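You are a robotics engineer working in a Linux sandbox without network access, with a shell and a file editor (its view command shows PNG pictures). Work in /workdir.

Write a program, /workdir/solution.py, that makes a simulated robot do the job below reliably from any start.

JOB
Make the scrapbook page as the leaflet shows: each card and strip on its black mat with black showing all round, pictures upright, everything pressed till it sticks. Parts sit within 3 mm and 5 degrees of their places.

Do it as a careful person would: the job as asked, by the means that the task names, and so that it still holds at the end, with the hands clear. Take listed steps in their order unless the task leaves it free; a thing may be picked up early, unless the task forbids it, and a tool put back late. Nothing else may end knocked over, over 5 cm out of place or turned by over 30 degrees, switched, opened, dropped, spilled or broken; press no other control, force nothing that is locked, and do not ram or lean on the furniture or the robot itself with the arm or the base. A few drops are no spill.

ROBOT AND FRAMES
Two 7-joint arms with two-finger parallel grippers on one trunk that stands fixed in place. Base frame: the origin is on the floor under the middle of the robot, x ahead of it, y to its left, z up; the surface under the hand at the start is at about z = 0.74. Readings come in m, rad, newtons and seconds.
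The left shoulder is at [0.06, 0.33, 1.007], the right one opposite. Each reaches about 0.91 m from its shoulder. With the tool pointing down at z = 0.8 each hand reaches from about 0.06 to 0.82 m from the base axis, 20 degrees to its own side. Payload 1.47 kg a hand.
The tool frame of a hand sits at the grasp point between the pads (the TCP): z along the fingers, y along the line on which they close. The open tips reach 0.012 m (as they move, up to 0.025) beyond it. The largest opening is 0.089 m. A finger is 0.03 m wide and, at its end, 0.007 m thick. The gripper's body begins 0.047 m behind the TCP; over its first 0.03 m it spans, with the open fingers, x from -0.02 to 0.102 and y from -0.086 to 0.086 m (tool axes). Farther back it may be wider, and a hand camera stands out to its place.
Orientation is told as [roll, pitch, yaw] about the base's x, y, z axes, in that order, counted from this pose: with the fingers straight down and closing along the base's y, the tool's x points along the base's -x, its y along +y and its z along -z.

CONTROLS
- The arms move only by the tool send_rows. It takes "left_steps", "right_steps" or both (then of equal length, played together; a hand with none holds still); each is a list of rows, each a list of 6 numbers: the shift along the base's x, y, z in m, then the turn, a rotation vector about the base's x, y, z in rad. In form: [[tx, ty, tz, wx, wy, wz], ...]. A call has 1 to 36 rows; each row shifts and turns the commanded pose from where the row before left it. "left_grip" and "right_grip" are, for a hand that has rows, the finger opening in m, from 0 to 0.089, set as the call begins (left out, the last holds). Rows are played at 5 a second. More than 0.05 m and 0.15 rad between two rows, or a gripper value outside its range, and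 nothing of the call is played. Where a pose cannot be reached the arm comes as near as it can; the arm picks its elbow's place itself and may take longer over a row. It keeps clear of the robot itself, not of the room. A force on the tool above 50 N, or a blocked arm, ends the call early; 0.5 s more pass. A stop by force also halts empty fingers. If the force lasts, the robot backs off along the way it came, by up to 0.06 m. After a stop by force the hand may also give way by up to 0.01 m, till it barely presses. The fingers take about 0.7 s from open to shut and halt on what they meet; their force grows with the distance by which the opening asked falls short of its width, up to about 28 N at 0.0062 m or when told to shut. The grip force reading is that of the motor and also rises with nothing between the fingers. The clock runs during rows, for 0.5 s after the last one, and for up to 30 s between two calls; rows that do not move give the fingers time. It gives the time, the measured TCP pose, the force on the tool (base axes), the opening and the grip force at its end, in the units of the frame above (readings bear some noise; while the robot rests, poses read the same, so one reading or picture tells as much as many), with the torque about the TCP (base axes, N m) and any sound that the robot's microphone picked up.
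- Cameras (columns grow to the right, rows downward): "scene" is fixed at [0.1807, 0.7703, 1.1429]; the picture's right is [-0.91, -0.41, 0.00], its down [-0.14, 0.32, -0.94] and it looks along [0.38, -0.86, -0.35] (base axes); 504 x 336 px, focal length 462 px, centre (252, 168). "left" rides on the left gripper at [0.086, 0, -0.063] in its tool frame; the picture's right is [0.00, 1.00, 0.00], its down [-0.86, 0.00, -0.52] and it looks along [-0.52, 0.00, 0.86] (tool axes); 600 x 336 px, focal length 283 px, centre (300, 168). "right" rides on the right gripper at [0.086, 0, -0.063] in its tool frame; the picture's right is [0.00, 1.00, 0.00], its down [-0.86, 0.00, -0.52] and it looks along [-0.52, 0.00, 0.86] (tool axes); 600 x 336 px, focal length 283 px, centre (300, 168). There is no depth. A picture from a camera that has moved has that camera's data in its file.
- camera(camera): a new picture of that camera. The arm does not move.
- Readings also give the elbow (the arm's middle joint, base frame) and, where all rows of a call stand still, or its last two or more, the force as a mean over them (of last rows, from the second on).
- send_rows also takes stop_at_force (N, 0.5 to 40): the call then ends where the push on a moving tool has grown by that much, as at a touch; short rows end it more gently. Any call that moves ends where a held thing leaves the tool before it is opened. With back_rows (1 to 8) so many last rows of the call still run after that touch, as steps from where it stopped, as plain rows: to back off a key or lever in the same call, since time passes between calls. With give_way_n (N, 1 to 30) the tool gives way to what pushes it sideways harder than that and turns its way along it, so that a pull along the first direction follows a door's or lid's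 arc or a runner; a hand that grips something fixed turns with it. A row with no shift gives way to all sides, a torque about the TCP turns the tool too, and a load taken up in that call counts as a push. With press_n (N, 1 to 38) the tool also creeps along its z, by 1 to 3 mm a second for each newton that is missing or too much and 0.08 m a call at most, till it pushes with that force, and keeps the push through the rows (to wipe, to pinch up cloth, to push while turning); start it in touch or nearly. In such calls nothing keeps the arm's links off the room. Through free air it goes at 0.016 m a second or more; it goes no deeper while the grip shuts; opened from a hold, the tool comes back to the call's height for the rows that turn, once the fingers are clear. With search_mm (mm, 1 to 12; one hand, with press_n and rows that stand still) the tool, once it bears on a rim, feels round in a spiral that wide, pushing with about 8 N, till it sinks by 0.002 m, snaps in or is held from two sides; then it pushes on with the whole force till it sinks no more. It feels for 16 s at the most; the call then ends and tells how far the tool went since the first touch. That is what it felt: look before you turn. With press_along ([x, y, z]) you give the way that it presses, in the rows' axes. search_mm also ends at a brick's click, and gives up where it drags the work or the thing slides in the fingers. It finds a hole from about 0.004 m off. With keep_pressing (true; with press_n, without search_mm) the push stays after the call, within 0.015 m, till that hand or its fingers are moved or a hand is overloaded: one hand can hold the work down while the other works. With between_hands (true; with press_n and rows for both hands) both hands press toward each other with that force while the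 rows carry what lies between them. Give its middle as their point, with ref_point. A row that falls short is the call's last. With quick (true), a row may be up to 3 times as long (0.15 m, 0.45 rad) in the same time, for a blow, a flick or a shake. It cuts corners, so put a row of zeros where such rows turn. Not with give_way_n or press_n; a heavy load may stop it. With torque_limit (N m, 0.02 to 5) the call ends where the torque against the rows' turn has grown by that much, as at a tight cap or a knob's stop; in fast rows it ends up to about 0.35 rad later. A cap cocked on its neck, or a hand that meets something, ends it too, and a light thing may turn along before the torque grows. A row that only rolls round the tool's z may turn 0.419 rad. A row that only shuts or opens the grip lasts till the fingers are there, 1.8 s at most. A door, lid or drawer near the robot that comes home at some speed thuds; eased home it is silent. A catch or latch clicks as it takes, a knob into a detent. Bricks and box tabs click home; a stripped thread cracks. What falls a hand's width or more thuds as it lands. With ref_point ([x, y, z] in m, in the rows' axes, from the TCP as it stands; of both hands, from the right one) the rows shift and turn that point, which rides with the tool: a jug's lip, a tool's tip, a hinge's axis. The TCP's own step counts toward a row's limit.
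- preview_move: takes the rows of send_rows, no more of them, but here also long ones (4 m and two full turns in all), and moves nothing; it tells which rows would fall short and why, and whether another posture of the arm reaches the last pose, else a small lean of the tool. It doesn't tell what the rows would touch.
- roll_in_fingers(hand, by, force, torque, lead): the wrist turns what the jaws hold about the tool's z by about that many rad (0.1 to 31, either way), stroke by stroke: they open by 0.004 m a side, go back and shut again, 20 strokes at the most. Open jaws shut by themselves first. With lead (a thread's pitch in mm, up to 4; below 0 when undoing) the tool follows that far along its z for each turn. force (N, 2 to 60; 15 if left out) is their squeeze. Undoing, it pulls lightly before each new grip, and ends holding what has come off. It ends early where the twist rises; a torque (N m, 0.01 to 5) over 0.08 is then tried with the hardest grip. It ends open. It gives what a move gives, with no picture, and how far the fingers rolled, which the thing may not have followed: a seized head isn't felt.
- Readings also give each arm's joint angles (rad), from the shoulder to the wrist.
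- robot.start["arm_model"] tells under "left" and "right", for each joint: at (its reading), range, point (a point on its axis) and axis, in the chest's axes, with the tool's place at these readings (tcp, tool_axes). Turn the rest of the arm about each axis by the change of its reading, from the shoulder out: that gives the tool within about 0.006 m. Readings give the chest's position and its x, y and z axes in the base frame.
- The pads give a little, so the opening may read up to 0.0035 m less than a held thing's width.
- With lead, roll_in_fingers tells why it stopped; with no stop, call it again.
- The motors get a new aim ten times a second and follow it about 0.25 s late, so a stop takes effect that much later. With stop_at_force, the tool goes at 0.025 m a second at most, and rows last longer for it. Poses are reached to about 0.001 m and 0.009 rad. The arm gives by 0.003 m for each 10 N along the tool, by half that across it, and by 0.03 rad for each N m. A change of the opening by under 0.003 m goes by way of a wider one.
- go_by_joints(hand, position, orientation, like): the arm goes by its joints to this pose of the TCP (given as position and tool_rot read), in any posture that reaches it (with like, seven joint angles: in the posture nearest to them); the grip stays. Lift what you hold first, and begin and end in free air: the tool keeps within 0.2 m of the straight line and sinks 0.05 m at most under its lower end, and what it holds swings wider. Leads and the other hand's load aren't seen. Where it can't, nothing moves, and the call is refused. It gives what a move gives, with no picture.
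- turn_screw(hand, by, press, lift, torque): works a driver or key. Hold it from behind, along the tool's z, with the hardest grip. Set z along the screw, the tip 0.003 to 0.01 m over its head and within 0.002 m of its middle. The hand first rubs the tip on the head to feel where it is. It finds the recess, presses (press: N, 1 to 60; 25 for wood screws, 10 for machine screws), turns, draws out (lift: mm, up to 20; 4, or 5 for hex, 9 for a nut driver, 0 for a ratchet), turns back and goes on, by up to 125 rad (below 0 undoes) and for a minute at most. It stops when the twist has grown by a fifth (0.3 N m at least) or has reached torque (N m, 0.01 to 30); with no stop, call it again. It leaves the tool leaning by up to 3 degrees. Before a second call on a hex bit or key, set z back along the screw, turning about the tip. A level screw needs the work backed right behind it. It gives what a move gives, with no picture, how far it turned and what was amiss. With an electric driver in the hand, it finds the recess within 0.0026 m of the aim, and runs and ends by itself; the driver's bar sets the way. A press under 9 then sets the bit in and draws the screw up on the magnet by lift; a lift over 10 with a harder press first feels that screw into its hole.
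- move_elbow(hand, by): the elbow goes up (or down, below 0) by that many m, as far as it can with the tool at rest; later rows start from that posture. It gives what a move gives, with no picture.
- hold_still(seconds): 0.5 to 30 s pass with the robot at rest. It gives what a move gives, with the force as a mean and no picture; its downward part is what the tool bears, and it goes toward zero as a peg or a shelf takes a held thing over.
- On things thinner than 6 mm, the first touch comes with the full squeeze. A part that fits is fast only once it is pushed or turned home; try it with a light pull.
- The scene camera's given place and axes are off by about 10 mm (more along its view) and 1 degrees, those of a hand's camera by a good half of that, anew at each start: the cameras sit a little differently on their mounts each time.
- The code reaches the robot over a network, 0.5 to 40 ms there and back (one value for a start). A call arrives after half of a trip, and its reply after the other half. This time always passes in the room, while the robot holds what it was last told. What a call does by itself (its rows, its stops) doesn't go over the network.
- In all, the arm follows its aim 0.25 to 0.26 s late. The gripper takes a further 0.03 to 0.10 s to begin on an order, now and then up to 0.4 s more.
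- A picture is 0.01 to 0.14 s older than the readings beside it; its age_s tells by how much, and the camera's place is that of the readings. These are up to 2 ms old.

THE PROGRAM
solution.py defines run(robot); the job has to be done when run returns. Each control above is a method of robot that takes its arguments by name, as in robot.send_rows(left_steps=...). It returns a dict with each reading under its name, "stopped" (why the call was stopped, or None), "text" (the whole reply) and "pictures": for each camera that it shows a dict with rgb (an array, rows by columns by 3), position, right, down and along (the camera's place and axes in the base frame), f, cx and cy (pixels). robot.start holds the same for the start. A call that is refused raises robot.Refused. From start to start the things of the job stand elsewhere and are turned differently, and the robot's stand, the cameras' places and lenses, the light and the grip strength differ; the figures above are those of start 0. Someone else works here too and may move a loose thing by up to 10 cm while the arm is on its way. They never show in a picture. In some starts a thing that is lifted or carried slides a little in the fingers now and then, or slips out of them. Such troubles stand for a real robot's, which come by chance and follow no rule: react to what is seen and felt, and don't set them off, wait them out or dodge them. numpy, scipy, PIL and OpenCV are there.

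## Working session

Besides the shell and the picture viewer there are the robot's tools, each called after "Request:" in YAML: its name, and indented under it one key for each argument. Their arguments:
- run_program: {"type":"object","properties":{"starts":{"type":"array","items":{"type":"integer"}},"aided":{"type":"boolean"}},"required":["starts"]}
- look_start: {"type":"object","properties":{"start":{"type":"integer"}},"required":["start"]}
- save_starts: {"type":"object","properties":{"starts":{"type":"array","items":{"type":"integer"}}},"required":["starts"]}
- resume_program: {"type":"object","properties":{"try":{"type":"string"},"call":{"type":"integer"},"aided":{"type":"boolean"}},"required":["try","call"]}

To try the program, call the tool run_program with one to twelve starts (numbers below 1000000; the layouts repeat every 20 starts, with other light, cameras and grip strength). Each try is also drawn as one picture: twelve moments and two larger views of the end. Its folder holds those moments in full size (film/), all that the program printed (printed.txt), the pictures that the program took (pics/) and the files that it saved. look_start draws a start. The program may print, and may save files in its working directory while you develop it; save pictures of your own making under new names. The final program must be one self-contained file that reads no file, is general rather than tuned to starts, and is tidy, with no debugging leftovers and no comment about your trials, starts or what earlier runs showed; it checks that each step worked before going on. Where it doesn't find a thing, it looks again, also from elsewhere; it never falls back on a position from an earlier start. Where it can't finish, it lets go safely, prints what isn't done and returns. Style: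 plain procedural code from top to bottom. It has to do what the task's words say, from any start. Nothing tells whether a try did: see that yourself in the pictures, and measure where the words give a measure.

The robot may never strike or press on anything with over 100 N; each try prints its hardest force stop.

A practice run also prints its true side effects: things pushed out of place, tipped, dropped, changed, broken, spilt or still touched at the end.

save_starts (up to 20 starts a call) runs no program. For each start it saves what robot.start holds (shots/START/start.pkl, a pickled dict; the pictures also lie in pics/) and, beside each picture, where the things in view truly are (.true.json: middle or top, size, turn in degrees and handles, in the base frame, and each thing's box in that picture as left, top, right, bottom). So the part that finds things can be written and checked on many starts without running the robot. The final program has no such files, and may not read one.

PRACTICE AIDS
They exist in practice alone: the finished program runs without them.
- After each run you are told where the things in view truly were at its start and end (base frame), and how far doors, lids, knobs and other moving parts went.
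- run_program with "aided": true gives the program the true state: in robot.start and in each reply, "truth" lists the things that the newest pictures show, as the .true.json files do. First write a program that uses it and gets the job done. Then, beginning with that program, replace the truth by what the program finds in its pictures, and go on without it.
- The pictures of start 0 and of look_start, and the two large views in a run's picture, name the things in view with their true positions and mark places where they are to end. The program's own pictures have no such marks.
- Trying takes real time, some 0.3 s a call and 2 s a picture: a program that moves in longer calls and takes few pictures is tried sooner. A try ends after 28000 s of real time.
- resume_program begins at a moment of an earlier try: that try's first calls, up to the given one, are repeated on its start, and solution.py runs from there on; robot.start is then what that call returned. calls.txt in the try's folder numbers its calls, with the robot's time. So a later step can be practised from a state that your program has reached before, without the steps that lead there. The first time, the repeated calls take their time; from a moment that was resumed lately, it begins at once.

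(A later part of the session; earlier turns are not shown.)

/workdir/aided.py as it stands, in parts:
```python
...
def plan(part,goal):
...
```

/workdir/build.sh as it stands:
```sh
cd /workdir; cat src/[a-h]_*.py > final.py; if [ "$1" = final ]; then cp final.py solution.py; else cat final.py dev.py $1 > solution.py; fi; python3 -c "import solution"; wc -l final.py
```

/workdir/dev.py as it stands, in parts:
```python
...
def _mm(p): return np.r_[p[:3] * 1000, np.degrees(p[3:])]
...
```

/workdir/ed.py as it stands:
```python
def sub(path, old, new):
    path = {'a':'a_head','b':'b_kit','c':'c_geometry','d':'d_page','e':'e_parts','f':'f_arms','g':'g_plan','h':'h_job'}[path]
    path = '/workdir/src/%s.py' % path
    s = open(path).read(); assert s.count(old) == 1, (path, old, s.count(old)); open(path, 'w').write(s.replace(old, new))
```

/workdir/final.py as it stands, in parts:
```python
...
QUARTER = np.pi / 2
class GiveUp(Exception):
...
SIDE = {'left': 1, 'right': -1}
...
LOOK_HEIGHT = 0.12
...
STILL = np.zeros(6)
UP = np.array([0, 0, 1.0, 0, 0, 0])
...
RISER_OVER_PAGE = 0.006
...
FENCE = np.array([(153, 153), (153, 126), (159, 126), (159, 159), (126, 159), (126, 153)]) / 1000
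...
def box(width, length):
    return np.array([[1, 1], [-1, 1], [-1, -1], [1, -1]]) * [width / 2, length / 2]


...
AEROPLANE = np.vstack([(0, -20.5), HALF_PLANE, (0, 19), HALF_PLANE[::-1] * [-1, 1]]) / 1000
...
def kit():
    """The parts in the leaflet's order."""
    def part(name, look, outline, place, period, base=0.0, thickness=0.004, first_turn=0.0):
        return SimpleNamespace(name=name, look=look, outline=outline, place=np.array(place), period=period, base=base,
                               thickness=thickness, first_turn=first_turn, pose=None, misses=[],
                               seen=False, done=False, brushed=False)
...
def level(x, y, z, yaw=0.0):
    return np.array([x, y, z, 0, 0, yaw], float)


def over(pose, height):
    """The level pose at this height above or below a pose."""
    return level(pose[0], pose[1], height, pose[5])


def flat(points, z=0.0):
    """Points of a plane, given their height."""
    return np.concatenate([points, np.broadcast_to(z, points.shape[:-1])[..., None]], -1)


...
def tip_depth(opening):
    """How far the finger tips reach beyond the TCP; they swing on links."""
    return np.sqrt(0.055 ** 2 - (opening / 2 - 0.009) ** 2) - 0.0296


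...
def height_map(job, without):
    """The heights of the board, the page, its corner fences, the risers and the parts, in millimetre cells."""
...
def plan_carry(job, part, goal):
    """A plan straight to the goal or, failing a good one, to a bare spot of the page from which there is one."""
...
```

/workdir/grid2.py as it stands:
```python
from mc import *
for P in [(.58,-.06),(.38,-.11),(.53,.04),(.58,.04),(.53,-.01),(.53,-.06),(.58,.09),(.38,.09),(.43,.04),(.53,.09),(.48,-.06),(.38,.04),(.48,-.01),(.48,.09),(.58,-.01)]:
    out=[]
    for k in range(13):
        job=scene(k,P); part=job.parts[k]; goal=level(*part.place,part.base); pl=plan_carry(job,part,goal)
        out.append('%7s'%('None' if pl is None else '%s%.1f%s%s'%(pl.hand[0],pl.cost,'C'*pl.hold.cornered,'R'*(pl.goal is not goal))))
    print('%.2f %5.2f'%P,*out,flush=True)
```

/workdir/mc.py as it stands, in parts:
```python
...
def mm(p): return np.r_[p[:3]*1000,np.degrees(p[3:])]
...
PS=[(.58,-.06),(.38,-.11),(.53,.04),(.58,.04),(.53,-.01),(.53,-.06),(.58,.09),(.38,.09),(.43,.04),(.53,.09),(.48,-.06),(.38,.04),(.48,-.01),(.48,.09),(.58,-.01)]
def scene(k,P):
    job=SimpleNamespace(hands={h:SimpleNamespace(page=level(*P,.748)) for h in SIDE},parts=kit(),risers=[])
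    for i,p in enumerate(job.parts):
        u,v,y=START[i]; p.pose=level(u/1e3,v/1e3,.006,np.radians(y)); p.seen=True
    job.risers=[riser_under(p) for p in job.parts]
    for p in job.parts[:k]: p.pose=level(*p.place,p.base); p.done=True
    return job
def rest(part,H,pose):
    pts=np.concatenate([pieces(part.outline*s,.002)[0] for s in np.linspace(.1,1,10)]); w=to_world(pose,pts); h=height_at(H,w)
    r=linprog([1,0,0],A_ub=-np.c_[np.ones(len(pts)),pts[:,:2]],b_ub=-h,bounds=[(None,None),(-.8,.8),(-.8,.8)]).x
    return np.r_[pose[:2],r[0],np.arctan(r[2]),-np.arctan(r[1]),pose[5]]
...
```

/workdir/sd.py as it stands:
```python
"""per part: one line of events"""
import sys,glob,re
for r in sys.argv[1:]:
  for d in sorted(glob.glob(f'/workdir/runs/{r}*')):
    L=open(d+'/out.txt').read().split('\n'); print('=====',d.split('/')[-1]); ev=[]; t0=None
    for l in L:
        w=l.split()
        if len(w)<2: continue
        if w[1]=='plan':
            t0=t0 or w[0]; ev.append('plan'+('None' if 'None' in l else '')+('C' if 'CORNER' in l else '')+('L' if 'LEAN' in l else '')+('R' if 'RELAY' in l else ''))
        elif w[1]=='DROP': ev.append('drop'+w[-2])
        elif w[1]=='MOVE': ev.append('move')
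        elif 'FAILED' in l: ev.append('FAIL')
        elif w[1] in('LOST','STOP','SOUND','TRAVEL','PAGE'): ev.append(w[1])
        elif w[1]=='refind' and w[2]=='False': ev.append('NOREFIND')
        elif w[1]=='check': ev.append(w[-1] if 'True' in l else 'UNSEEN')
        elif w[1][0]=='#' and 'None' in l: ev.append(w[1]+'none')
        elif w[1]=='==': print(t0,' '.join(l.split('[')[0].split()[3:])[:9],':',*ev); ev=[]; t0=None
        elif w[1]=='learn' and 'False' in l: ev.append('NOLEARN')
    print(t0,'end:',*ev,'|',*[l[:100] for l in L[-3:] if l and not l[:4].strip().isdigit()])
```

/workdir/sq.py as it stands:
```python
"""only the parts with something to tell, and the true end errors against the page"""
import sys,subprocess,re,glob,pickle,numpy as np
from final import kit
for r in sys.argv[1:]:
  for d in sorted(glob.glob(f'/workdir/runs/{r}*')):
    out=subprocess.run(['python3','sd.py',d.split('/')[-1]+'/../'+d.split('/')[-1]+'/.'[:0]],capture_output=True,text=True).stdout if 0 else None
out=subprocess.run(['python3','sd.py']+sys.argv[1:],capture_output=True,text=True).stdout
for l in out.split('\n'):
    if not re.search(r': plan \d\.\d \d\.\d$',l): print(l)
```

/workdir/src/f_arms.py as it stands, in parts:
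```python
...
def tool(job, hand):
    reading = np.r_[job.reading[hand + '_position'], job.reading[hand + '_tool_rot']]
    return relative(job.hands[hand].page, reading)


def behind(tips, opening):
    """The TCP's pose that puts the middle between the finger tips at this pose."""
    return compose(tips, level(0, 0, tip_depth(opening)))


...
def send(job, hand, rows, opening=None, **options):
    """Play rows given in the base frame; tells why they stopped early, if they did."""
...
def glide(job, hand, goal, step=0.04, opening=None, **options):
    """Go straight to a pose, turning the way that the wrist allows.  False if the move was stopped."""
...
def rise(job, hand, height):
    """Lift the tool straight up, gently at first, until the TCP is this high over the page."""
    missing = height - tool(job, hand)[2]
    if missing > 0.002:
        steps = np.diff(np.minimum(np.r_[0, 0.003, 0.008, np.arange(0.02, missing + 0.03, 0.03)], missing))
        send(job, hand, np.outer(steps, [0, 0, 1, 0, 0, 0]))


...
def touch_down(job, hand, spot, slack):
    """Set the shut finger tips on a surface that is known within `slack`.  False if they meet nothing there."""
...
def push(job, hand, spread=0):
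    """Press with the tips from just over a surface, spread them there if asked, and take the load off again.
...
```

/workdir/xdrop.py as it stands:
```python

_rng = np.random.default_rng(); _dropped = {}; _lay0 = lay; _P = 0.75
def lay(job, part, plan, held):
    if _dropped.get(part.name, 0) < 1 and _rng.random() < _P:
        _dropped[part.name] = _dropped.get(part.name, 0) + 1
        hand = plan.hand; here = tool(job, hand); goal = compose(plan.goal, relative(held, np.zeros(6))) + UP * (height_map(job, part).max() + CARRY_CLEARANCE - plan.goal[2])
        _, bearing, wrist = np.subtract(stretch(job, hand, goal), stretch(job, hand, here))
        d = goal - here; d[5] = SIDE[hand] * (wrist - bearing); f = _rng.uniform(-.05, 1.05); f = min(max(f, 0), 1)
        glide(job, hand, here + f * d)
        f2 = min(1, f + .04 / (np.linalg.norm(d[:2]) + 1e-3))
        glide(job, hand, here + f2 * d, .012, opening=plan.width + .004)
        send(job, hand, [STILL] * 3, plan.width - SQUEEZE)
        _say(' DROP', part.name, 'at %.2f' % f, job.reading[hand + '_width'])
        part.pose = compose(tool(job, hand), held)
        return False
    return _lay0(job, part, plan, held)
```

```bash
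cd /workdir; cat > xr.py <<'E'
def run(robot):
    hands = {hand: SimpleNamespace(page=level(0.581, .04, .748), mount=np.zeros(7), mosaic=None, parked=hand == 'left') for hand in SIDE}
    job = SimpleNamespace(robot=robot, reading=robot.start, hands=hands, parts=kit(), risers=[]); _J[0] = job; h = 'right'
    def tell(tag):
        r = robot.camera(camera='scene'); r2 = robot.camera(camera=h)
        print(tag, {t['name'][:12]: (t['centre'], t['yaw'], t['tilt']) for t in r['truth'] + r2['truth'] if 'album' in t['name'] or 'aero' in t['name'] or 'board' == t['name'][-5:]})
    job.reading = robot.hold_still(seconds=.5); tell('start'); yaw = tool(job, h)[5]; print(_mm(tool(job, h)))
    for u, v in ((.127, -.075), (.127, .1), (-.12, -.11), (-.17, -.157 - .0)):
        glide(job, h, level(u if u > -.16 else -.156, v if u > -.16 else -.14, .06, -QUARTER), opening=0); send(job, h, [STILL] * 3)
        touch_down(job, h, level(*tool(job, h)[:2], 0.002, -QUARTER), .008); print('height', _mm(tool(job, h))[:2], (tool(job, h)[2] - tip_depth(0)) * 1e3); rise(job, h, .06)
E
sh build.sh xr.py
```

```text
1190 final.py
```

Request:
resume_program:
  try: "064_start23"
  call: 713
  aided: true

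```text
start 23: the program ran to its end; ended at 892 s after 23 calls; force stops 0; side effects: none; picture: runs/065_start23/film.png
truly, at the start (base frame, m): thin black strip middle [0.62, 0.285, 0.756], turned 0.0 degrees; orange pattern strip middle [0.62, 0.23, 0.756], turned 0.0 degrees; small black mat middle [0.695, -0.292, 0.756], turned -90.0 degrees; small beach print middle [0.695, -0.178, 0.756], turned -90.0 degrees; small black mat middle [0.585, -0.292, 0.756], turned -90.0 degrees; motto card middle [0.585, -0.178, 0.756], turned -90.0 degrees; small black mat middle [0.475, -0.292, 0.756], turned -90.0 degrees; small hills print middle [0.475, -0.178, 0.756], turned -90.0 degrees; broad black strip middle [0.62, 0.414, 0.756], turned 0.0 degrees; grey marbled band middle [0.62, 0.346, 0.756], turned 0.0 degrees; gold chipboard star middle [0.462, 0.245, 0.757], turned -90.0 degrees; brown chipboard compass middle [0.46, 0.315, 0.756], turned -90.0 degrees; red chipboard aeroplane middle [0.46, 0.385, 0.757], turned -90.0 degrees; polka-dot album page middle [0.58, 0.04, 0.747], turned -90.0 degrees; pink project board middle [0.58, 0.04, 0.747], turned -90.0 degrees
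truly, at the end (base frame, m): thin black strip middle [0.62, 0.285, 0.756], turned 0.0 degrees; orange pattern strip middle [0.62, 0.23, 0.756], turned 0.0 degrees; small black mat middle [0.696, -0.291, 0.756], turned -90.0 degrees; small beach print middle [0.696, -0.177, 0.756], turned -90.0 degrees; small black mat middle [0.586, -0.292, 0.756], turned -90.0 degrees; motto card middle [0.586, -0.178, 0.756], turned -90.0 degrees; small hills print middle [0.476, -0.178, 0.756], turned -90.0 degrees; broad black strip middle [0.62, 0.414, 0.756], turned 0.0 degrees; grey marbled band middle [0.62, 0.346, 0.756], turned 0.0 degrees; gold chipboard star middle [0.462, 0.245, 0.757], turned -90.0 degrees; brown chipboard compass middle [0.46, 0.315, 0.756], turned -90.0 degrees; red chipboard aeroplane middle [0.71, -0.072, 0.754], turned -90.0 degrees; polka-dot album page middle [0.583, 0.041, 0.749], turned -90.0 degrees; pink project board middle [0.581, 0.04, 0.747], turned -90.0 degrees
start {'red chipboar': ([0.71, -0.072, 0.754], -90.0, 1), 'polka-dot al': ([0.583, 0.041, 0.749], -90.0, 1), 'pink project': ([0.581, 0.04, 0.747], -90.0, 0)}
[ 127.9 -112.1   85.2    0.4    0.1  -89.8]
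 866    touch True 1.3
height [129.  -74.3] 3.3413601349978825
 874    touch True 1.4
height [127.5 -48.4] 3.4413601349978715
 883    touch True -1.9
height [-120.2 -109.4] 0.14136013499790184
 891    touch True -0.3
height [-156.5 -138.8] 1.7413601349978367
```

```bash
cd /workdir; cat > xr.py <<'E'
def run(robot):
    hands = {hand: SimpleNamespace(page=level(0.583, .041, .748), mount=np.zeros(7), mosaic=None, parked=hand == 'left') for hand in SIDE}
    job = SimpleNamespace(robot=robot, reading=robot.start, hands=hands, parts=kit(), risers=[]); _J[0] = job; h = 'right'
    def tell(tag):
        r = robot.camera(camera='scene'); r2 = robot.camera(camera=h)
        print(tag, {t['name'][:12]: (t['centre'], t['yaw'], t['tilt']) for t in r['truth'] + r2['truth'] if 'album' in t['name'] or 'aero' in t['name'] or 'board' == t['name'][-5:]})
    job.reading = robot.hold_still(seconds=.5); tell('start')
    spot = level(.127, -.113, .005, -QUARTER / 2); goal = behind(spot, 0)
    glide(job, h, goal + UP * 0.012, opening=0); send(job, h, [STILL] * 3)
    touch_down(job, h, spot, .008); print(_mm(tool(job, h)))
    inward = -spot * [1, 1, 0, 0, 0, 0] / np.linalg.norm(spot[:2])
    for k in range(3):
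        send(job, h, [inward * .0005] * 6, press_n=5); print(_mm(tool(job, h)), job.reading[h + '_ft_force']); tell(k)
    rise(job, h, .06); tell('end')
E
sh build.sh xr.py
```

```text
1190 final.py
```

Request:
resume_program:
  try: "064_start23"
  call: 713
  aided: true

```text
start 23: the program ran to its end; ended at 871 s after 19 calls; force stops 0; side effects: none; picture: runs/066_start23/film.png
truly, at the start (base frame, m): thin black strip middle [0.62, 0.285, 0.756], turned 0.0 degrees; orange pattern strip middle [0.62, 0.23, 0.756], turned 0.0 degrees; small black mat middle [0.695, -0.292, 0.756], turned -90.0 degrees; small beach print middle [0.695, -0.178, 0.756], turned -90.0 degrees; small black mat middle [0.585, -0.292, 0.756], turned -90.0 degrees; motto card middle [0.585, -0.178, 0.756], turned -90.0 degrees; small black mat middle [0.475, -0.292, 0.756], turned -90.0 degrees; small hills print middle [0.475, -0.178, 0.756], turned -90.0 degrees; broad black strip middle [0.62, 0.414, 0.756], turned 0.0 degrees; grey marbled band middle [0.62, 0.346, 0.756], turned 0.0 degrees; gold chipboard star middle [0.462, 0.245, 0.757], turned -90.0 degrees; brown chipboard compass middle [0.46, 0.315, 0.756], turned -90.0 degrees; red chipboard aeroplane middle [0.46, 0.385, 0.757], turned -90.0 degrees; polka-dot album page middle [0.58, 0.04, 0.747], turned -90.0 degrees; pink project board middle [0.58, 0.04, 0.747], turned -90.0 degrees
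truly, at the end (base frame, m): thin black strip middle [0.62, 0.285, 0.756], turned 0.0 degrees; orange pattern strip middle [0.62, 0.23, 0.756], turned 0.0 degrees; small black mat middle [0.696, -0.291, 0.756], turned -90.0 degrees; small beach print middle [0.696, -0.177, 0.756], turned -90.0 degrees; small black mat middle [0.586, -0.292, 0.756], turned -90.0 degrees; motto card middle [0.586, -0.178, 0.756], turned -90.0 degrees; small black mat middle [0.476, -0.292, 0.756], turned -90.0 degrees; small hills print middle [0.476, -0.178, 0.756], turned -90.0 degrees; broad black strip middle [0.62, 0.414, 0.756], turned 0.0 degrees; grey marbled band middle [0.62, 0.346, 0.756], turned 0.0 degrees; gold chipboard star middle [0.462, 0.245, 0.757], turned -90.0 degrees; brown chipboard compass middle [0.46, 0.315, 0.756], turned -90.0 degrees; red chipboard aeroplane middle [0.71, -0.072, 0.754], turned -90.0 degrees; polka-dot album page middle [0.583, 0.041, 0.749], turned -90.0 degrees; pink project board middle [0.581, 0.04, 0.747], turned -90.0 degrees; scrapbook page leaflet middle [0.902, -0.005, 0.873], turned -92.0 degrees
start {'red chipboar': ([0.71, -0.072, 0.754], -90.0, 1), 'polka-dot al': ([0.583, 0.041, 0.749], -90.0, 1), 'pink project': ([0.581, 0.04, 0.747], -90.0, 0)}
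 864    touch True 3.4
[ 126.6 -112.4   33.1    0.    -0.1  -44.7]
 866    pressing [1.0, -1.5, 3.8]
[ 126.7 -112.1   33.     0.3   -0.4  -44.8] [1.0, -1.5, 3.8]
0 {'red chipboar': ([0.71, -0.072, 0.754], -90.0, 1), 'polka-dot al': ([0.583, 0.041, 0.749], -90.0, 1), 'pink project': ([0.581, 0.04, 0.747], -90.0, 0)}
 868    pressing [2.0, -1.7, 5.5]
[ 124.9 -110.6   33.     0.4   -0.5  -44.9] [2.0, -1.7, 5.5]
1 {'red chipboar': ([0.71, -0.072, 0.754], -90.0, 1), 'polka-dot al': ([0.583, 0.041, 0.749], -90.0, 1), 'pink project': ([0.581, 0.04, 0.747], -90.0, 0)}
 870    pressing [1.7, -1.7, 5.8]
[ 122.1 -108.6   33.1    0.3   -0.5  -44.9] [1.7, -1.7, 5.8]
2 {'red chipboar': ([0.71, -0.072, 0.754], -90.0, 1), 'polka-dot al': ([0.583, 0.041, 0.749], -90.0, 1), 'pink project': ([0.581, 0.04, 0.747], -90.0, 0)}
end {'red chipboar': ([0.71, -0.072, 0.754], -90.0, 1), 'polka-dot al': ([0.583, 0.041, 0.749], -90.0, 1), 'pink project': ([0.581, 0.04, 0.747], -90.0, 0)}
```

```bash
cd /workdir; python3 - <<'E'
from ed import sub
sub('a','''WIDEST = 0.089
''','''WIDEST = 0.089
BODY_OVER_TCP = 0.047
# The gripper's body with its open fingers and its camera, seen from above.
BODY = np.array([(20, 86), (-35, 86), (-102, 30), (-102, -30), (-35, -86), (20, -86)]) / 1000
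''')
sub('a','''RISER_OVER_PAGE = 0.006
''','''RISER_OVER_PAGE = 0.006
FENCE_OVER_PAGE = 0.002
''')
sub('f','flat(box(0.122, 0.172) - [0.041, 0], 0.047)','flat(BODY, BODY_OVER_TCP)')
sub('g','flat(FENCE * corner, RISER_OVER_PAGE)','flat(FENCE * corner, FENCE_OVER_PAGE)')
sub('h','''        for turn in turns + ([] if long else [0, np.pi]):
''','''        if part.outline is AEROPLANE:
            # Finger tips set aslant of its narrow body hide less of it.
            turns = [-QUARTER / 2, QUARTER / 2] + turns
        for turn in turns + ([] if long else [0, np.pi]):
''')
sub('h','''    return abs(push(job, hand, spread) - goal[2]) < 0.0025
''','''    # The spot lies a little higher if the page's edge rests on a fence.
    return -0.0025 < push(job, hand, spread) - goal[2] < 0.006
''')
E
sh build.sh; python3 grid2.py; cat > edge.py <<'E'
from mc import *
rng=np.random.default_rng(1); bad=0; N=0
for k in (10,11,12):
  res=[]
  for n in range(90 if k==10 else 30):
    P=PS[rng.integers(len(PS))]; job=scene(k,P); part=job.parts[k]; goal=level(*part.place,0)
    pose=goal+np.r_[rng.normal(size=2)*[.005,.01],0,0,0,rng.normal()*.4]
    part.pose=rest(part,height_map(job,part),pose); pl=plan_carry(job,part,goal); res.append(pl is None)
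    if pl is None: print(part.name,P,mm(part.pose))
  print(part.name,sum(res),len(res))
E
python3 edge.py
```

```text
1198 final.py
0.58 -0.06   r12.3   r11.7   r11.3   l11.9   l15.4   r12.2   r11.6   r11.1   l11.9   r13.4  l13.9R    l5.1    r6.7
0.38 -0.11   r10.7   r10.0    r9.5   l10.8   r12.0   r10.4    r9.7    r9.2   l10.9   r11.6    r7.7    l4.1    r5.3
0.53  0.04   r12.5   r11.8   r11.2   l11.3   l12.3   r12.3   r11.6   r11.0   l11.3   l12.4  l12.8R    l4.2    l5.8
0.58  0.04   r12.8   r12.2   r11.6   l11.8   l12.8   r12.7   r12.0   r11.4   l11.8   l12.8  l13.6R    l4.7    l6.1
0.53 -0.01   r12.2   r11.6   r11.0   l11.2   l12.6   r12.0   r11.4   r10.8   l11.3   l12.6  l12.9R    l4.4    l6.1
0.53 -0.06   r11.9   r11.3   r10.9   l11.5   l12.9   r11.8   r11.1   r10.6   l11.5   l12.9    r8.6    l4.7    r6.4
0.58  0.09   r17.0   r12.4   r11.8   l11.8   l12.6   r16.8   r12.3   r11.6   l11.8   l12.6  l13.5R    l4.5    l5.7
0.38  0.09   r11.9   r11.1   r10.2    l9.7   l10.7   r11.7   r10.8    r9.9    l9.7   l10.7    l9.3    l2.9    l4.7
0.43  0.04   r11.8   r11.1   r10.4   l10.2   l11.4   r11.7   r10.9   r10.1   l10.2   l11.5   l10.2    l3.5    l5.2
0.53  0.09   r12.8   r12.1   r11.4   l11.3   l12.1   r12.6   r11.9   r11.2   l11.3   l12.1   l10.7    l4.0    l5.4
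0.48 -0.06   r11.5   r10.9   r10.5   l11.1   l12.4   r11.4   r10.7   r10.2   l11.1   l12.5    r8.4    l4.3    r6.1
0.38  0.04   r11.6   r10.8   r10.0    l9.6   l11.0   r11.4   r10.5    r9.6    l9.6   l11.0    l9.8    l3.1    l5.0
0.48 -0.01   r11.8   r11.2   r10.6   l10.7   l12.1   r11.7   r11.0   r10.3   l10.8   l12.2  l12.2R    l4.0    l5.8
0.48  0.09   r12.5   r11.7   r11.0   l10.8   l11.6   r12.3   r11.5   r10.7   l10.8   l11.7   l10.3    l3.6    l5.1
0.58 -0.01   r12.5   r12.0   r11.5   l11.7   l13.0   r12.4   r11.8   r11.2   l11.8   l13.1  l13.7R    l4.9    l6.4
aeroplane (0.58, 0.09) [ 131.3 -119.4   -0.    -0.     0.   -16.1]
aeroplane (0.58, 0.09) [ 128.6 -105.1   -0.    -0.     0.    -6.9]
aeroplane 2 90
compass 0 30
star 0 30
```

```bash
cd /workdir; python3 - <<'E'
from ed import sub
sub('g','''def plan_move(job''','''def lookout(tips):
    """Where a hand has its close look before a grip: over it and, to spare its reach, a little nearer the robot."""
    return over(tips, LOOK_HEIGHT) - level(0.01, 0, 0)


def plan_move(job''')
sub('g','[over(grip.tips, LOOK_HEIGHT)]','[lookout(grip.tips)]')
sub('h','over(plan.tips, LOOK_HEIGHT)','lookout(plan.tips)')
E
sh build.sh; python3 grid2.py | awk '{print $1,$2,$3,$7,$13}' | tr '\n' ';'; python3 edge.py; sh build.sh xdrop.py
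```

```text
1203 final.py
0.58 -0.06 r12.3 l15.4 l13.9R;0.38 -0.11 r10.6 r12.0 r7.7;0.53 0.04 r12.5 l12.3 l12.8R;0.58 0.04 r12.8 l12.8 l13.6R;0.53 -0.01 r12.2 l12.6 l13.0R;0.53 -0.06 r11.9 l12.9 r8.6;0.58 0.09 r17.0 l12.6 l13.5R;0.38 0.09 r11.9 l10.7 l9.3;0.43 0.04 r11.8 l11.4 l10.2;0.53 0.09 r12.8 l12.1 l10.7;0.48 -0.06 r11.6 l12.5 r8.4;0.38 0.04 r11.6 l11.0 l9.8;0.48 -0.01 r11.8 l12.1 l12.2R;0.48 0.09 r12.5 l11.6 l10.3;0.58 -0.01 r12.5 l13.0 l13.7R;aeroplane 0 90
compass 0 30
star 0 30
1203 final.py
```

Request:
run_program:
  starts: [47,43,69,56]
  aided: true

```text
start 47: the program ran to its end; ended at 1438 s after 1170 calls; force stops 0; side effects: none; picture: runs/067_start47/film.png
truly, at the start (base frame, m): thin black strip middle [0.62, 0.335, 0.756], turned 0.0 degrees; orange pattern strip middle [0.62, 0.28, 0.756], turned 0.0 degrees; small black mat middle [0.695, -0.242, 0.756], turned -90.0 degrees; small beach print middle [0.695, -0.128, 0.756], turned -90.0 degrees; small black mat middle [0.585, -0.242, 0.756], turned -90.0 degrees; motto card middle [0.585, -0.128, 0.756], turned -90.0 degrees; small black mat middle [0.475, -0.242, 0.756], turned -90.0 degrees; small hills print middle [0.475, -0.128, 0.756], turned -90.0 degrees; broad black strip middle [0.62, 0.464, 0.756], turned 0.0 degrees; grey marbled band middle [0.62, 0.396, 0.756], turned 0.0 degrees; gold chipboard star middle [0.462, 0.295, 0.757], turned -90.0 degrees; brown chipboard compass middle [0.46, 0.365, 0.756], turned -90.0 degrees; red chipboard aeroplane middle [0.46, 0.435, 0.757], turned -90.0 degrees; polka-dot album page middle [0.58, 0.09, 0.747], turned -90.0 degrees; pink project board middle [0.58, 0.09, 0.747], turned -90.0 degrees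; scrapbook page leaflet middle [0.882, 0.201, 0.873], turned -91.0 degrees
truly, at the end (base frame, m): thin black strip middle [0.666, 0.09, 0.75], turned -90.0 degrees; orange pattern strip middle [0.666, 0.091, 0.754], turned -90.0 degrees; small black mat middle [0.593, -0.005, 0.75], turned -90.0 degrees; small beach print middle [0.591, 0.183, 0.754], turned -90.0 degrees; small black mat middle [0.591, 0.088, 0.75], turned -90.0 degrees; motto card middle [0.59, 0.089, 0.754], turned -90.0 degrees; small black mat middle [0.591, 0.183, 0.75], turned -90.0 degrees; small hills print middle [0.592, -0.005, 0.754], turned -89.0 degrees; broad black strip middle [0.511, 0.09, 0.75], turned -90.0 degrees; grey marbled band middle [0.511, 0.089, 0.754], turned -90.0 degrees; gold chipboard star middle [0.457, -0.02, 0.751], turned -91.0 degrees; brown chipboard compass middle [0.458, 0.199, 0.75], turned -91.0 degrees; red chipboard aeroplane middle [0.709, -0.025, 0.751], turned -90.0 degrees
The page is finished.

start 43: the program ran to its end; ended at 1764 s after 1415 calls; force stops 0; side effects: none; picture: runs/067_start43/film.png
truly, at the start (base frame, m): thin black strip middle [0.62, 0.285, 0.756], turned 0.0 degrees; orange pattern strip middle [0.62, 0.23, 0.756], turned 0.0 degrees; small black mat middle [0.695, -0.292, 0.756], turned -90.0 degrees; small beach print middle [0.695, -0.178, 0.756], turned -90.0 degrees; small black mat middle [0.585, -0.292, 0.756], turned -90.0 degrees; motto card middle [0.585, -0.178, 0.756], turned -90.0 degrees; small black mat middle [0.475, -0.292, 0.756], turned -90.0 degrees; small hills print middle [0.475, -0.178, 0.756], turned -90.0 degrees; broad black strip middle [0.62, 0.414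, 0.756], turned 0.0 degrees; grey marbled band middle [0.62, 0.346, 0.756], turned 0.0 degrees; gold chipboard star middle [0.462, 0.245, 0.757], turned -90.0 degrees; brown chipboard compass middle [0.46, 0.315, 0.756], turned -90.0 degrees; red chipboard aeroplane middle [0.46, 0.385, 0.757], turned -90.0 degrees; polka-dot album page middle [0.58, 0.04, 0.747], turned -90.0 degrees; pink project board middle [0.58, 0.04, 0.747], turned -90.0 degrees
truly, at the end (base frame, m): thin black strip middle [0.666, 0.04, 0.75], turned -90.0 degrees; orange pattern strip middle [0.666, 0.038, 0.754], turned -90.0 degrees; small black mat middle [0.59, -0.054, 0.75], turned -90.0 degrees; small beach print middle [0.591, 0.134, 0.754], turned -90.0 degrees; small black mat middle [0.59, 0.134, 0.75], turned -90.0 degrees; motto card middle [0.59, 0.04, 0.754], turned -89.0 degrees; small black mat middle [0.59, 0.04, 0.75], turned -90.0 degrees; small hills print middle [0.59, -0.053, 0.754], turned -90.0 degrees; broad black strip middle [0.509, 0.04, 0.75], turned -90.0 degrees; grey marbled band middle [0.51, 0.04, 0.754], turned -90.0 degrees; gold chipboard star middle [0.458, -0.069, 0.75], turned -90.0 degrees; brown chipboard compass middle [0.456, 0.15, 0.75], turned -91.0 degrees; red chipboard aeroplane middle [0.707, -0.074, 0.75], turned -90.0 degrees
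The page is finished.

start 69: the program ran to its end; ended at 1308 s after 1043 calls; force stops 0; side effects: none; picture: runs/067_start69/film.png
truly, at the start (base frame, m): thin black strip middle [0.47, 0.285, 0.756], turned 0.0 degrees; orange pattern strip middle [0.47, 0.23, 0.756], turned 0.0 degrees; small black mat middle [0.545, -0.292, 0.756], turned -90.0 degrees; small beach print middle [0.545, -0.178, 0.756], turned -90.0 degrees; small black mat middle [0.435, -0.292, 0.756], turned -90.0 degrees; motto card middle [0.435, -0.178, 0.756], turned -90.0 degrees; small black mat middle [0.325, -0.292, 0.756], turned -90.0 degrees; small hills print middle [0.325, -0.178, 0.756], turned -90.0 degrees; broad black strip middle [0.47, 0.414, 0.756], turned 0.0 degrees; grey marbled band middle [0.47, 0.346, 0.756], turned 0.0 degrees; gold chipboard star middle [0.312, 0.245, 0.757], turned -90.0 degrees; brown chipboard compass middle [0.31, 0.315, 0.756], turned -90.0 degrees; red chipboard aeroplane middle [0.31, 0.385, 0.757], turned -90.0 degrees; polka-dot album page middle [0.43, 0.04, 0.747], turned -90.0 degrees; pink project board middle [0.43, 0.04, 0.747], turned -90.0 degrees; scrapbook page leaflet middle [0.745, 0.089, 0.873], turned -88.0 degrees
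truly, at the end (base frame, m): thin black strip middle [0.517, 0.039, 0.75], turned -90.0 degrees; orange pattern strip middle [0.516, 0.04, 0.754], turned -90.0 degrees; small black mat middle [0.441, -0.054, 0.75], turned -90.0 degrees; small beach print middle [0.441, 0.134, 0.754], turned -90.0 degrees; small black mat middle [0.441, 0.039, 0.75], turned -90.0 degrees; motto card middle [0.441, 0.04, 0.754], turned -90.0 degrees; small black mat middle [0.442, 0.134, 0.75], turned -90.0 degrees; small hills print middle [0.442, -0.055, 0.754], turned -90.0 degrees; broad black strip middle [0.36, 0.04, 0.75], turned -90.0 degrees; grey marbled band middle [0.361, 0.039, 0.754], turned -90.0 degrees; gold chipboard star middle [0.308, -0.071, 0.75], turned -90.0 degrees; brown chipboard compass middle [0.308, 0.149, 0.75], turned -90.0 degrees; red chipboard aeroplane middle [0.559, -0.075, 0.75], turned -90.0 degrees
The page is finished.

start 56: the program ran to its end; ended at 1545 s after 1231 calls; force stops 0; side effects: none; picture: runs/067_start56/film.png
truly, at the start (base frame, m): thin black strip middle [0.52, 0.335, 0.756], turned 0.0 degrees; orange pattern strip middle [0.52, 0.28, 0.756], turned 0.0 degrees; small black mat middle [0.595, -0.242, 0.756], turned -90.0 degrees; small beach print middle [0.595, -0.128, 0.756], turned -90.0 degrees; small black mat middle [0.485, -0.242, 0.756], turned -90.0 degrees; motto card middle [0.485, -0.128, 0.756], turned -90.0 degrees; small black mat middle [0.375, -0.242, 0.756], turned -90.0 degrees; small hills print middle [0.375, -0.128, 0.756], turned -90.0 degrees; broad black strip middle [0.52, 0.464, 0.756], turned 0.0 degrees; grey marbled band middle [0.52, 0.396, 0.756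], turned 0.0 degrees; gold chipboard star middle [0.362, 0.295, 0.757], turned -90.0 degrees; brown chipboard compass middle [0.36, 0.365, 0.756], turned -90.0 degrees; red chipboard aeroplane middle [0.36, 0.435, 0.757], turned -90.0 degrees; polka-dot album page middle [0.48, 0.09, 0.747], turned -90.0 degrees; pink project board middle [0.48, 0.09, 0.747], turned -90.0 degrees
truly, at the end (base frame, m): thin black strip middle [0.568, 0.09, 0.75], turned -90.0 degrees; orange pattern strip middle [0.567, 0.09, 0.754], turned -90.0 degrees; small black mat middle [0.491, -0.004, 0.75], turned -90.0 degrees; small beach print middle [0.491, 0.182, 0.754], turned -90.0 degrees; small black mat middle [0.491, 0.182, 0.75], turned -91.0 degrees; motto card middle [0.49, 0.089, 0.754], turned -90.0 degrees; small black mat middle [0.49, 0.089, 0.75], turned -90.0 degrees; small hills print middle [0.491, -0.004, 0.754], turned -88.0 degrees; broad black strip middle [0.411, 0.089, 0.75], turned -90.0 degrees; grey marbled band middle [0.411, 0.089, 0.754], turned -90.0 degrees; gold chipboard star middle [0.36, -0.022, 0.75], turned -90.0 degrees; brown chipboard compass middle [0.356, 0.199, 0.75], turned -91.0 degrees; red chipboard aeroplane middle [0.608, -0.024, 0.75], turned -90.0 degrees
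The page is finished.
```

```bash
cd /workdir; python3 sq.py 067 | cut -c1-200; grep -E "CLINGS|stays.*tilt" runs/067*/out.txt | cut -c6-150
```

```text
===== 067_start43
174 middle ma : plan drop0.37 planL #24none 3.1 plan 0.4 0.5
310 right mat : plan drop0.91 plan 1.0 0.9
411 broad bla : plan drop1.00 1.4 1.5
687 motto car : plan drop0.31 planL 1.5 1.5
777 right mat : 2.8 plan 0.3 0.2
825 hills pri : plan drop1.00 1.5
960 orange st : plan drop0.96 plan 1.8 1.8
1075 aeroplane : planR drop0.18 planR FAIL planCLR 345.5 plan 0.8 0.9
1235 compass : plan drop0.85 plan FAIL plan FAIL plan FAIL plan FAIL plan FAIL plan FAIL plan FAIL plan FAIL plan FAIL plan FAIL plan 1.4 1.3
1626 star : plan drop0.07 plan FAIL planCL 0.9 0.9
None end: 1.6 1.4 1.2 1.2 1.9 0.9 1.5 0.9 | The page is finished.
===== 067_start47
105 left mat : plan drop0.01 plan 0.8 0.8
202 middle ma : plan drop0.36 plan FAIL plan 0.6 0.5
306 right mat : plan drop0.43 planL FAIL planL #43none 1.9 2.5
509 thin blac : plan drop0.00 plan 1.5 1.4
622 beach pri : plan drop0.89 plan 0.8 0.8
None middle ma : 0.6 0.6
725 motto car : plan drop0.34 planL 0.9 0.8
None right mat : 2.3 2.3
965 orange st : plan drop0.32 planL 1.8 1.9
None beach pri : 0.8 0.8
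1092 aeroplane : planR drop0.46 planLR FAIL planR 302.6 plan 0.7 1.8 1.8
1256 compass : plan drop0.82 plan 1.3 1.4
None end: 0.8 0.8 1.8 1.1 1.8 1.8 1.3 1.7 | The page is finished.
===== 067_start56
105 left mat : plan drop0.31 plan 1.3 1.1
198 middle ma : plan drop0.00 plan 1.3 1.3
341 broad bla : plan drop0.11 planL 0.8 3.6 plan 0.2 0.2
542 thin blac : plan drop0.73 plan 1.3 1.3
None left mat : 1.7 2.0
733 motto car : plan drop0.50 plan 0.8 0.8
None right mat : 1.5 1.6
848 hills pri : plan drop0.47 planL 2.0 2.1
928 grey band : plan drop0.69 planL 1.3 1.2
None beach pri : 1.1 1.2
None motto car : 0.8 0.8
1153 aeroplane : plan drop0.78 planCL 0.9 1.0
None orange st : 1.4 1.6
1310 compass : plan drop0.93 plan 1.0 1.3
1396 star : plan drop0.29 plan 2.0 1.9
None compass : 1.4 1.3
None end: 1.1 0.8 2.1 1.3 1.3 1.3 1.6 1.8 | The page is finished.
===== 067_start69
102 left mat : plan drop0.85 plan 1.1 1.2
185 middle ma : plan drop0.66 plan 0.3 0.3
324 broad bla : plan drop0.89 plan 0.8 0.8
439 thin blac : plan drop0.86 plan 0.8 0.9
None left mat : 1.2 1.2
723 grey band : plan drop0.41 plan 1.0 1.3
None beach pri : 1.1 1.2
853 orange st : plan drop0.09 plan #119none FAIL plan #123none FAIL plan FAIL planL 1.0 1.0
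1181 star : plan drop0.81 plan 0.8 1.0
None end: 1.0 1.3 0.6 1.2 1.1 0.8 1.1 1.0 | The page is finished.

067_start47/out.txt:1226    CLINGS #155 aeroplane 1.00 1.00 / 0.00 0.00 | [ 126.  -116.    10.5    2. ] tilt 14
```

```bash
cd /workdir; ls; cat build.sh; wc -l src/*.py; awk '$1+0>=1200 || /t=1[2-6][0-9][0-9]/' runs/067_start43/out.txt | head -100
```

```text
aided.py
an0.py
an1.py
an2.py
an3.py
an4.py
bk.py
build.sh
cal.pkl
cal1.py
cal2.py
cal3.py
cc.pkl
cc.py
cc2.py
dbg.py
dev.py
dots.pkl
dots_code.py
dr.py
ed.py
edge.py
ev.py
final.py
grid.py
grid2.py
l2.py
lg.py
lib0.py
m1.txt
m2.txt
mc.py
mkmos.py
mkset.py
mos.pkl
nom.py
off1.py
ov.py
page.npy
pics
rel.py
rs.py
runs
sd.py
sh.sh
shots
sm.py
solution.py
sq.py
src
src_v1
src_v2
start0
t1.py
t10.py
t11.py
t12.py
t13.py
t2.py
t20.py
t3.py
t4.py
t5.py
t6.py
t7.py
t8.py
t9.py
v
vl.py
why.py
x1.py
xb.py
xb2.py
xc1.py
xc10.py
xc11.py
xc2.py
xc3.py
xc4.py
xc5.py
xc6.py
xc7.py
xc8.py
xc9.py
xdrag.py
xdrop.py
xlib.py
xp.py
xpush.py
xpush2.py
xpush3.py
xr.py
xs1.py
xt.py
cd /workdir; cat src/[a-h]_*.py > final.py; if [ "$1" = final ]; then cp final.py solution.py; else cat final.py dev.py $1 > solution.py; fi; python3 -c "import solution"; wc -l final.py
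   66 src/a_head.py
   42 src/b_kit.py
  167 src/c_geometry.py
  114 src/d_page.py
  131 src/e_parts.py
  144 src/f_arms.py
  126 src/g_plan.py
  413 src/h_job.py
 1203 total
1202   #145 carry aeroplane [ 127.5 -114.5    6.1   -0.5   -0.1    0.1] | [ 128.  -115.     6.5    0. ]
1207    settle True  [ 0.4 -0.4 -0.5  0.1]
1211    settle True  [0.1 0.4 0.3 0.1]
1211  laid [ 127.1 -114.2    0.1] tip z 1.8 [1.0, 0.1, 0.1]
1216   #146 check aeroplane [ 126.8 -113.9   -0.1   -0.     0.     0.1] | [ 127.  -114.    -0.5    0. ]
1216  check aeroplane True off 0.8
1227    pressing [-1.6, -1.1, 15.6]
1229    pushed 4.8 0 then 8.7
1233    stays #148 aeroplane 1.00 1.00 / 1.00 1.00 | [ 127.  -114.    -0.5    0. ]
1235   #149 check aeroplane [ 127.  -113.8   -0.3   -0.     0.     0.2] | [ 127.  -114.    -0.5    0. ]
1235  check aeroplane True off 0.9
1235 == done aeroplane [0.  0.8 0.  0.  0.  0.2]
1235  plan compass left 16 cost 4.7 tips [-121.5  275.3    5.2    0.     0.   149.8] 
1247   #151 inspect compass [-121.8  275.6    5.3   -0.     0.     0.2] | [-121.  275.    6.    0.]
1251    settle True  [0.4 0.3 0.1 0. ]
1256  picked 0.0357 27.3 [   0.3    0.   -23.8   -0.1    0.4 -150. ]
1259  DROP compass at 0.85 0.0275
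1266  refind True [580.7  40.7 748.    0.    0.   -0.1]
1272   #153 search compass [-124.9  132.2    3.9   -0.     0.    -3.8] | [-125.  133.    0.   -4.]
1272  plan compass left 22 cost 4.6 tips [-124.9  132.2    3.9    0.     0.   176.2] 
1279   #155 inspect compass [-125.   133.4    0.3   -0.    -0.    -4. ] | [-125.  133.    0.   -4.]
1285    settle True  [-0.1  0.6 -1.   0.2]
1288  PICK FAILED 0.0279 0.4 None
1297  refind True [580.9  40.5 748.    0.    0.   -0.1]
1305   #157 search compass [-124.7  133.5    3.8   -0.    -0.    -4. ] | [-125.  135.    0.   -4.]
1305  plan compass left 10 cost 4.6 tips [-124.7  133.5    3.8    0.     0.   116. ] 
1311   #159 inspect compass [-125.1  135.3   -1.1    0.    -0.    -4. ] | [-125.  135.    0.   -4.]
1317    settle True  [ 0.4  0.2  0.5 -0.1]
1321  PICK FAILED 0.0275 0.0 None
1328  refind True [580.8  40.3 748.    0.    0.   -0.1]
1336   #161 search compass [-123.7  133.9    3.5   -0.     0.    -4. ] | [-124.  135.    0.   -4.]
1336  plan compass left 28 cost 4.7 tips [-123.7  133.9    3.5    0.     0.  -154. ] 
1343   #163 inspect compass [-123.6  134.7   -0.    -0.1   -0.    -4.3] | [-124.  135.    0.   -4.]
1347    settle True  [ 0.1 -0.5 -0.4  0. ]
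1351  PICK FAILED 0.0272 0.0 None
1361  refind True [580.3  40.8 748.    0.    0.   -0.2]
1367   #165 search compass [-123.4  133.9    3.7   -0.     0.    -4.3] | [-123.  135.    0.   -4.]
1367  plan compass left 34 cost 4.8 tips [-123.4  133.9    3.7    0.     0.  -124.3] 
1375   #167 inspect compass [-123.4  134.5    0.1   -0.    -0.    -4.3] | [-123.  135.    0.   -4.]
1379    settle True  [ 0.1 -0.5 -0.6  0.1]
1382  PICK FAILED 0.0277 0.5 None
1393  refind True [580.3  41.2 748.    0.    0.   -0.2]
1401   #169 search compass [-123.9  133.7    3.6   -0.     0.    -4.3] | [-123.  135.    0.   -4.]
1401  plan compass left 70 cost 4.9 tips [-123.9  133.7    3.6    0.     0.    55.7] 
1406   #171 inspect compass [-123.7  134.5    0.1   -0.    -0.    -4.3] | [-123.  135.    0.   -4.]
1410    settle True  [-0.4  0.1  0.6 -0.1]
1414  PICK FAILED 0.0282 0.1 None
1421  refind True [580.1  41.2 748.    0.    0.   -0.2]
1428   #173 search compass [-123.6  133.9    3.7   -0.    -0.    -4.3] | [-123.  135.    0.   -4.]
1428  plan compass left 64 cost 5.1 tips [-123.6  133.9    3.7    0.     0.    25.7] 
1435   #175 inspect compass [-123.   134.7   -0.6   -0.    -0.1   -4.3] | [-123.  135.    0.   -4.]
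1440    settle True  [ 0.  -0.   0.3 -0.4]
1444  PICK FAILED 0.0276 0.1 None
1452  refind True [580.1  41.4 748.    0.    0.   -0.2]
1460   #177 search compass [-123.7  133.6    3.6   -0.    -0.    -4.3] | [-123.  135.    0.   -4.]
1460  plan compass left 46 cost 5.2 tips [-123.7  133.6    3.6    0.     0.   -64.3] 
1469   #179 inspect compass [-123.5  134.    -0.6   -0.    -0.    -4.2] | [-123.  135.    0.   -4.]
1474    settle True  [-0.1 -0.3 -0.2 -0.3]
1478  PICK FAILED 0.0281 0.0 None
1490  refind True [580.3  41.5 748.    0.    0.   -0.2]
1496   #181 search compass [-123.5  133.7    3.8   -0.     0.    -4.5] | [-123.  135.    0.   -4.]
1496  plan compass left 58 cost 5.3 tips [-123.5  133.7    3.8    0.     0.    -4.5] 
1504   #183 inspect compass [-122.5  134.6   -1.4    0.    -0.    -4.5] | [-123.  135.    0.   -4.]
1504  PICK FAILED 0.0884 0.1 None
1505  plan compass right 52 cost 13.5 tips [-122.5  134.6    0.     0.     0.   -34.5] 
1516   #185 inspect compass [-123.1  134.2   -0.3    0.    -0.1   -4.2] | [-123.  135.    0.   -4.]
1519    settle True  [ 0.2  0.4  0.  -0.1]
1522  PICK FAILED 0.0274 0.3 None
1530  refind True [581.6  40.  747.8   0.    0.   -0.1]
1539   #187 search compass [-123.6  133.9    3.7   -0.    -0.    -4.2] | [-123.  135.    0.   -4.]
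1539  plan compass left 58 cost 5.3 tips [-123.6  133.9    3.7    0.     0.    -4.2] 
1546   #189 inspect compass [-122.8  134.9   -0.9   -0.    -0.1   -4.5] | [-123.  135.    0.   -4.]
1553    settle True  [ 0.4  0.3  0.5 -0.6]
1556  PICK FAILED 0.0275 0.0 None
1565  refind True [580.4  41.3 748.    0.    0.   -0.3]
1573   #191 search compass [-123.7  133.8    3.6   -0.    -0.    -4.2] | [-123.  135.    0.   -5.]
1573  plan compass left 16 cost 8.5 tips [-123.7  133.8    3.6    0.     0.   145.8] 
1579   #193 inspect compass [-124.   135.    -0.5    0.     0.    -4.5] | [-123.  135.    0.   -5.]
1584    settle True  [-0.4  0.4  0.7  0.2]
1589  picked 0.0353 27.8 [  -0.2    0.   -25.     0.     0.  -149.7]
1592   #194 carry compass [-124.9  111.2    5.4   -0.4    0.5    0.3] | [-124.  111.    6.    0.]
1597    settle True  [-0.1  0.2  0.4 -0.2]
1602    settle True  [0.9 0.3 0.5 0.3]
1602  laid [-124.9  110.2    0.3] tip z 1.8 [0.4, 0.6, -0.6]
1607   #195 check compass [-124.6  110.3    0.    -0.     0.    -1.2] | [-124.  110.    0.   -1.]
1607  check compass True off 1.4
1618    pressing [-1.4, 0.6, 15.7]
1620    pushed 3.4 0 then 13.5
1624    stays #197 compass 0.97 0.84 / 1.00 1.00 | [-124.  110.    0.   -1.]
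1626   #198 check compass [-124.7  110.3    0.     0.     0.    -0.9] | [-124.  110.    0.   -1.]
1626  check compass True off 1.3
1626 == done compass [-0.7  0.3  0.   0.   0.  -0.9]
1626  plan star left 16 cost 6.1 tips [-120.9  205.9    3.9    0.     0.   162.1] 
1635   #200 inspect star [-121.9  204.8    4.7   -0.    -0.     0.1] | [-119.9  205.     6.5    0. ]
1639    settle True  [ 0.  -0.1 -0.3  0.4]
1645  picked 0.0359 27.4 [   0.     1.9  -24.8   -0.    -0.  -161.9]
1649  DROP star at 0.07 0.0282
1656  refind True [580.3  41.1 748.    0.    0.   -0.2]
1662   #202 search star [-123.9  179.9    4.1    0.    -0.    -1.9] | [-122.9  181.1    2.5   -2. ] tilt 15
1662  plan star left 4 cost 6.3 tips [-122.   179.9    4.1    0.     0.    88.1] 
```

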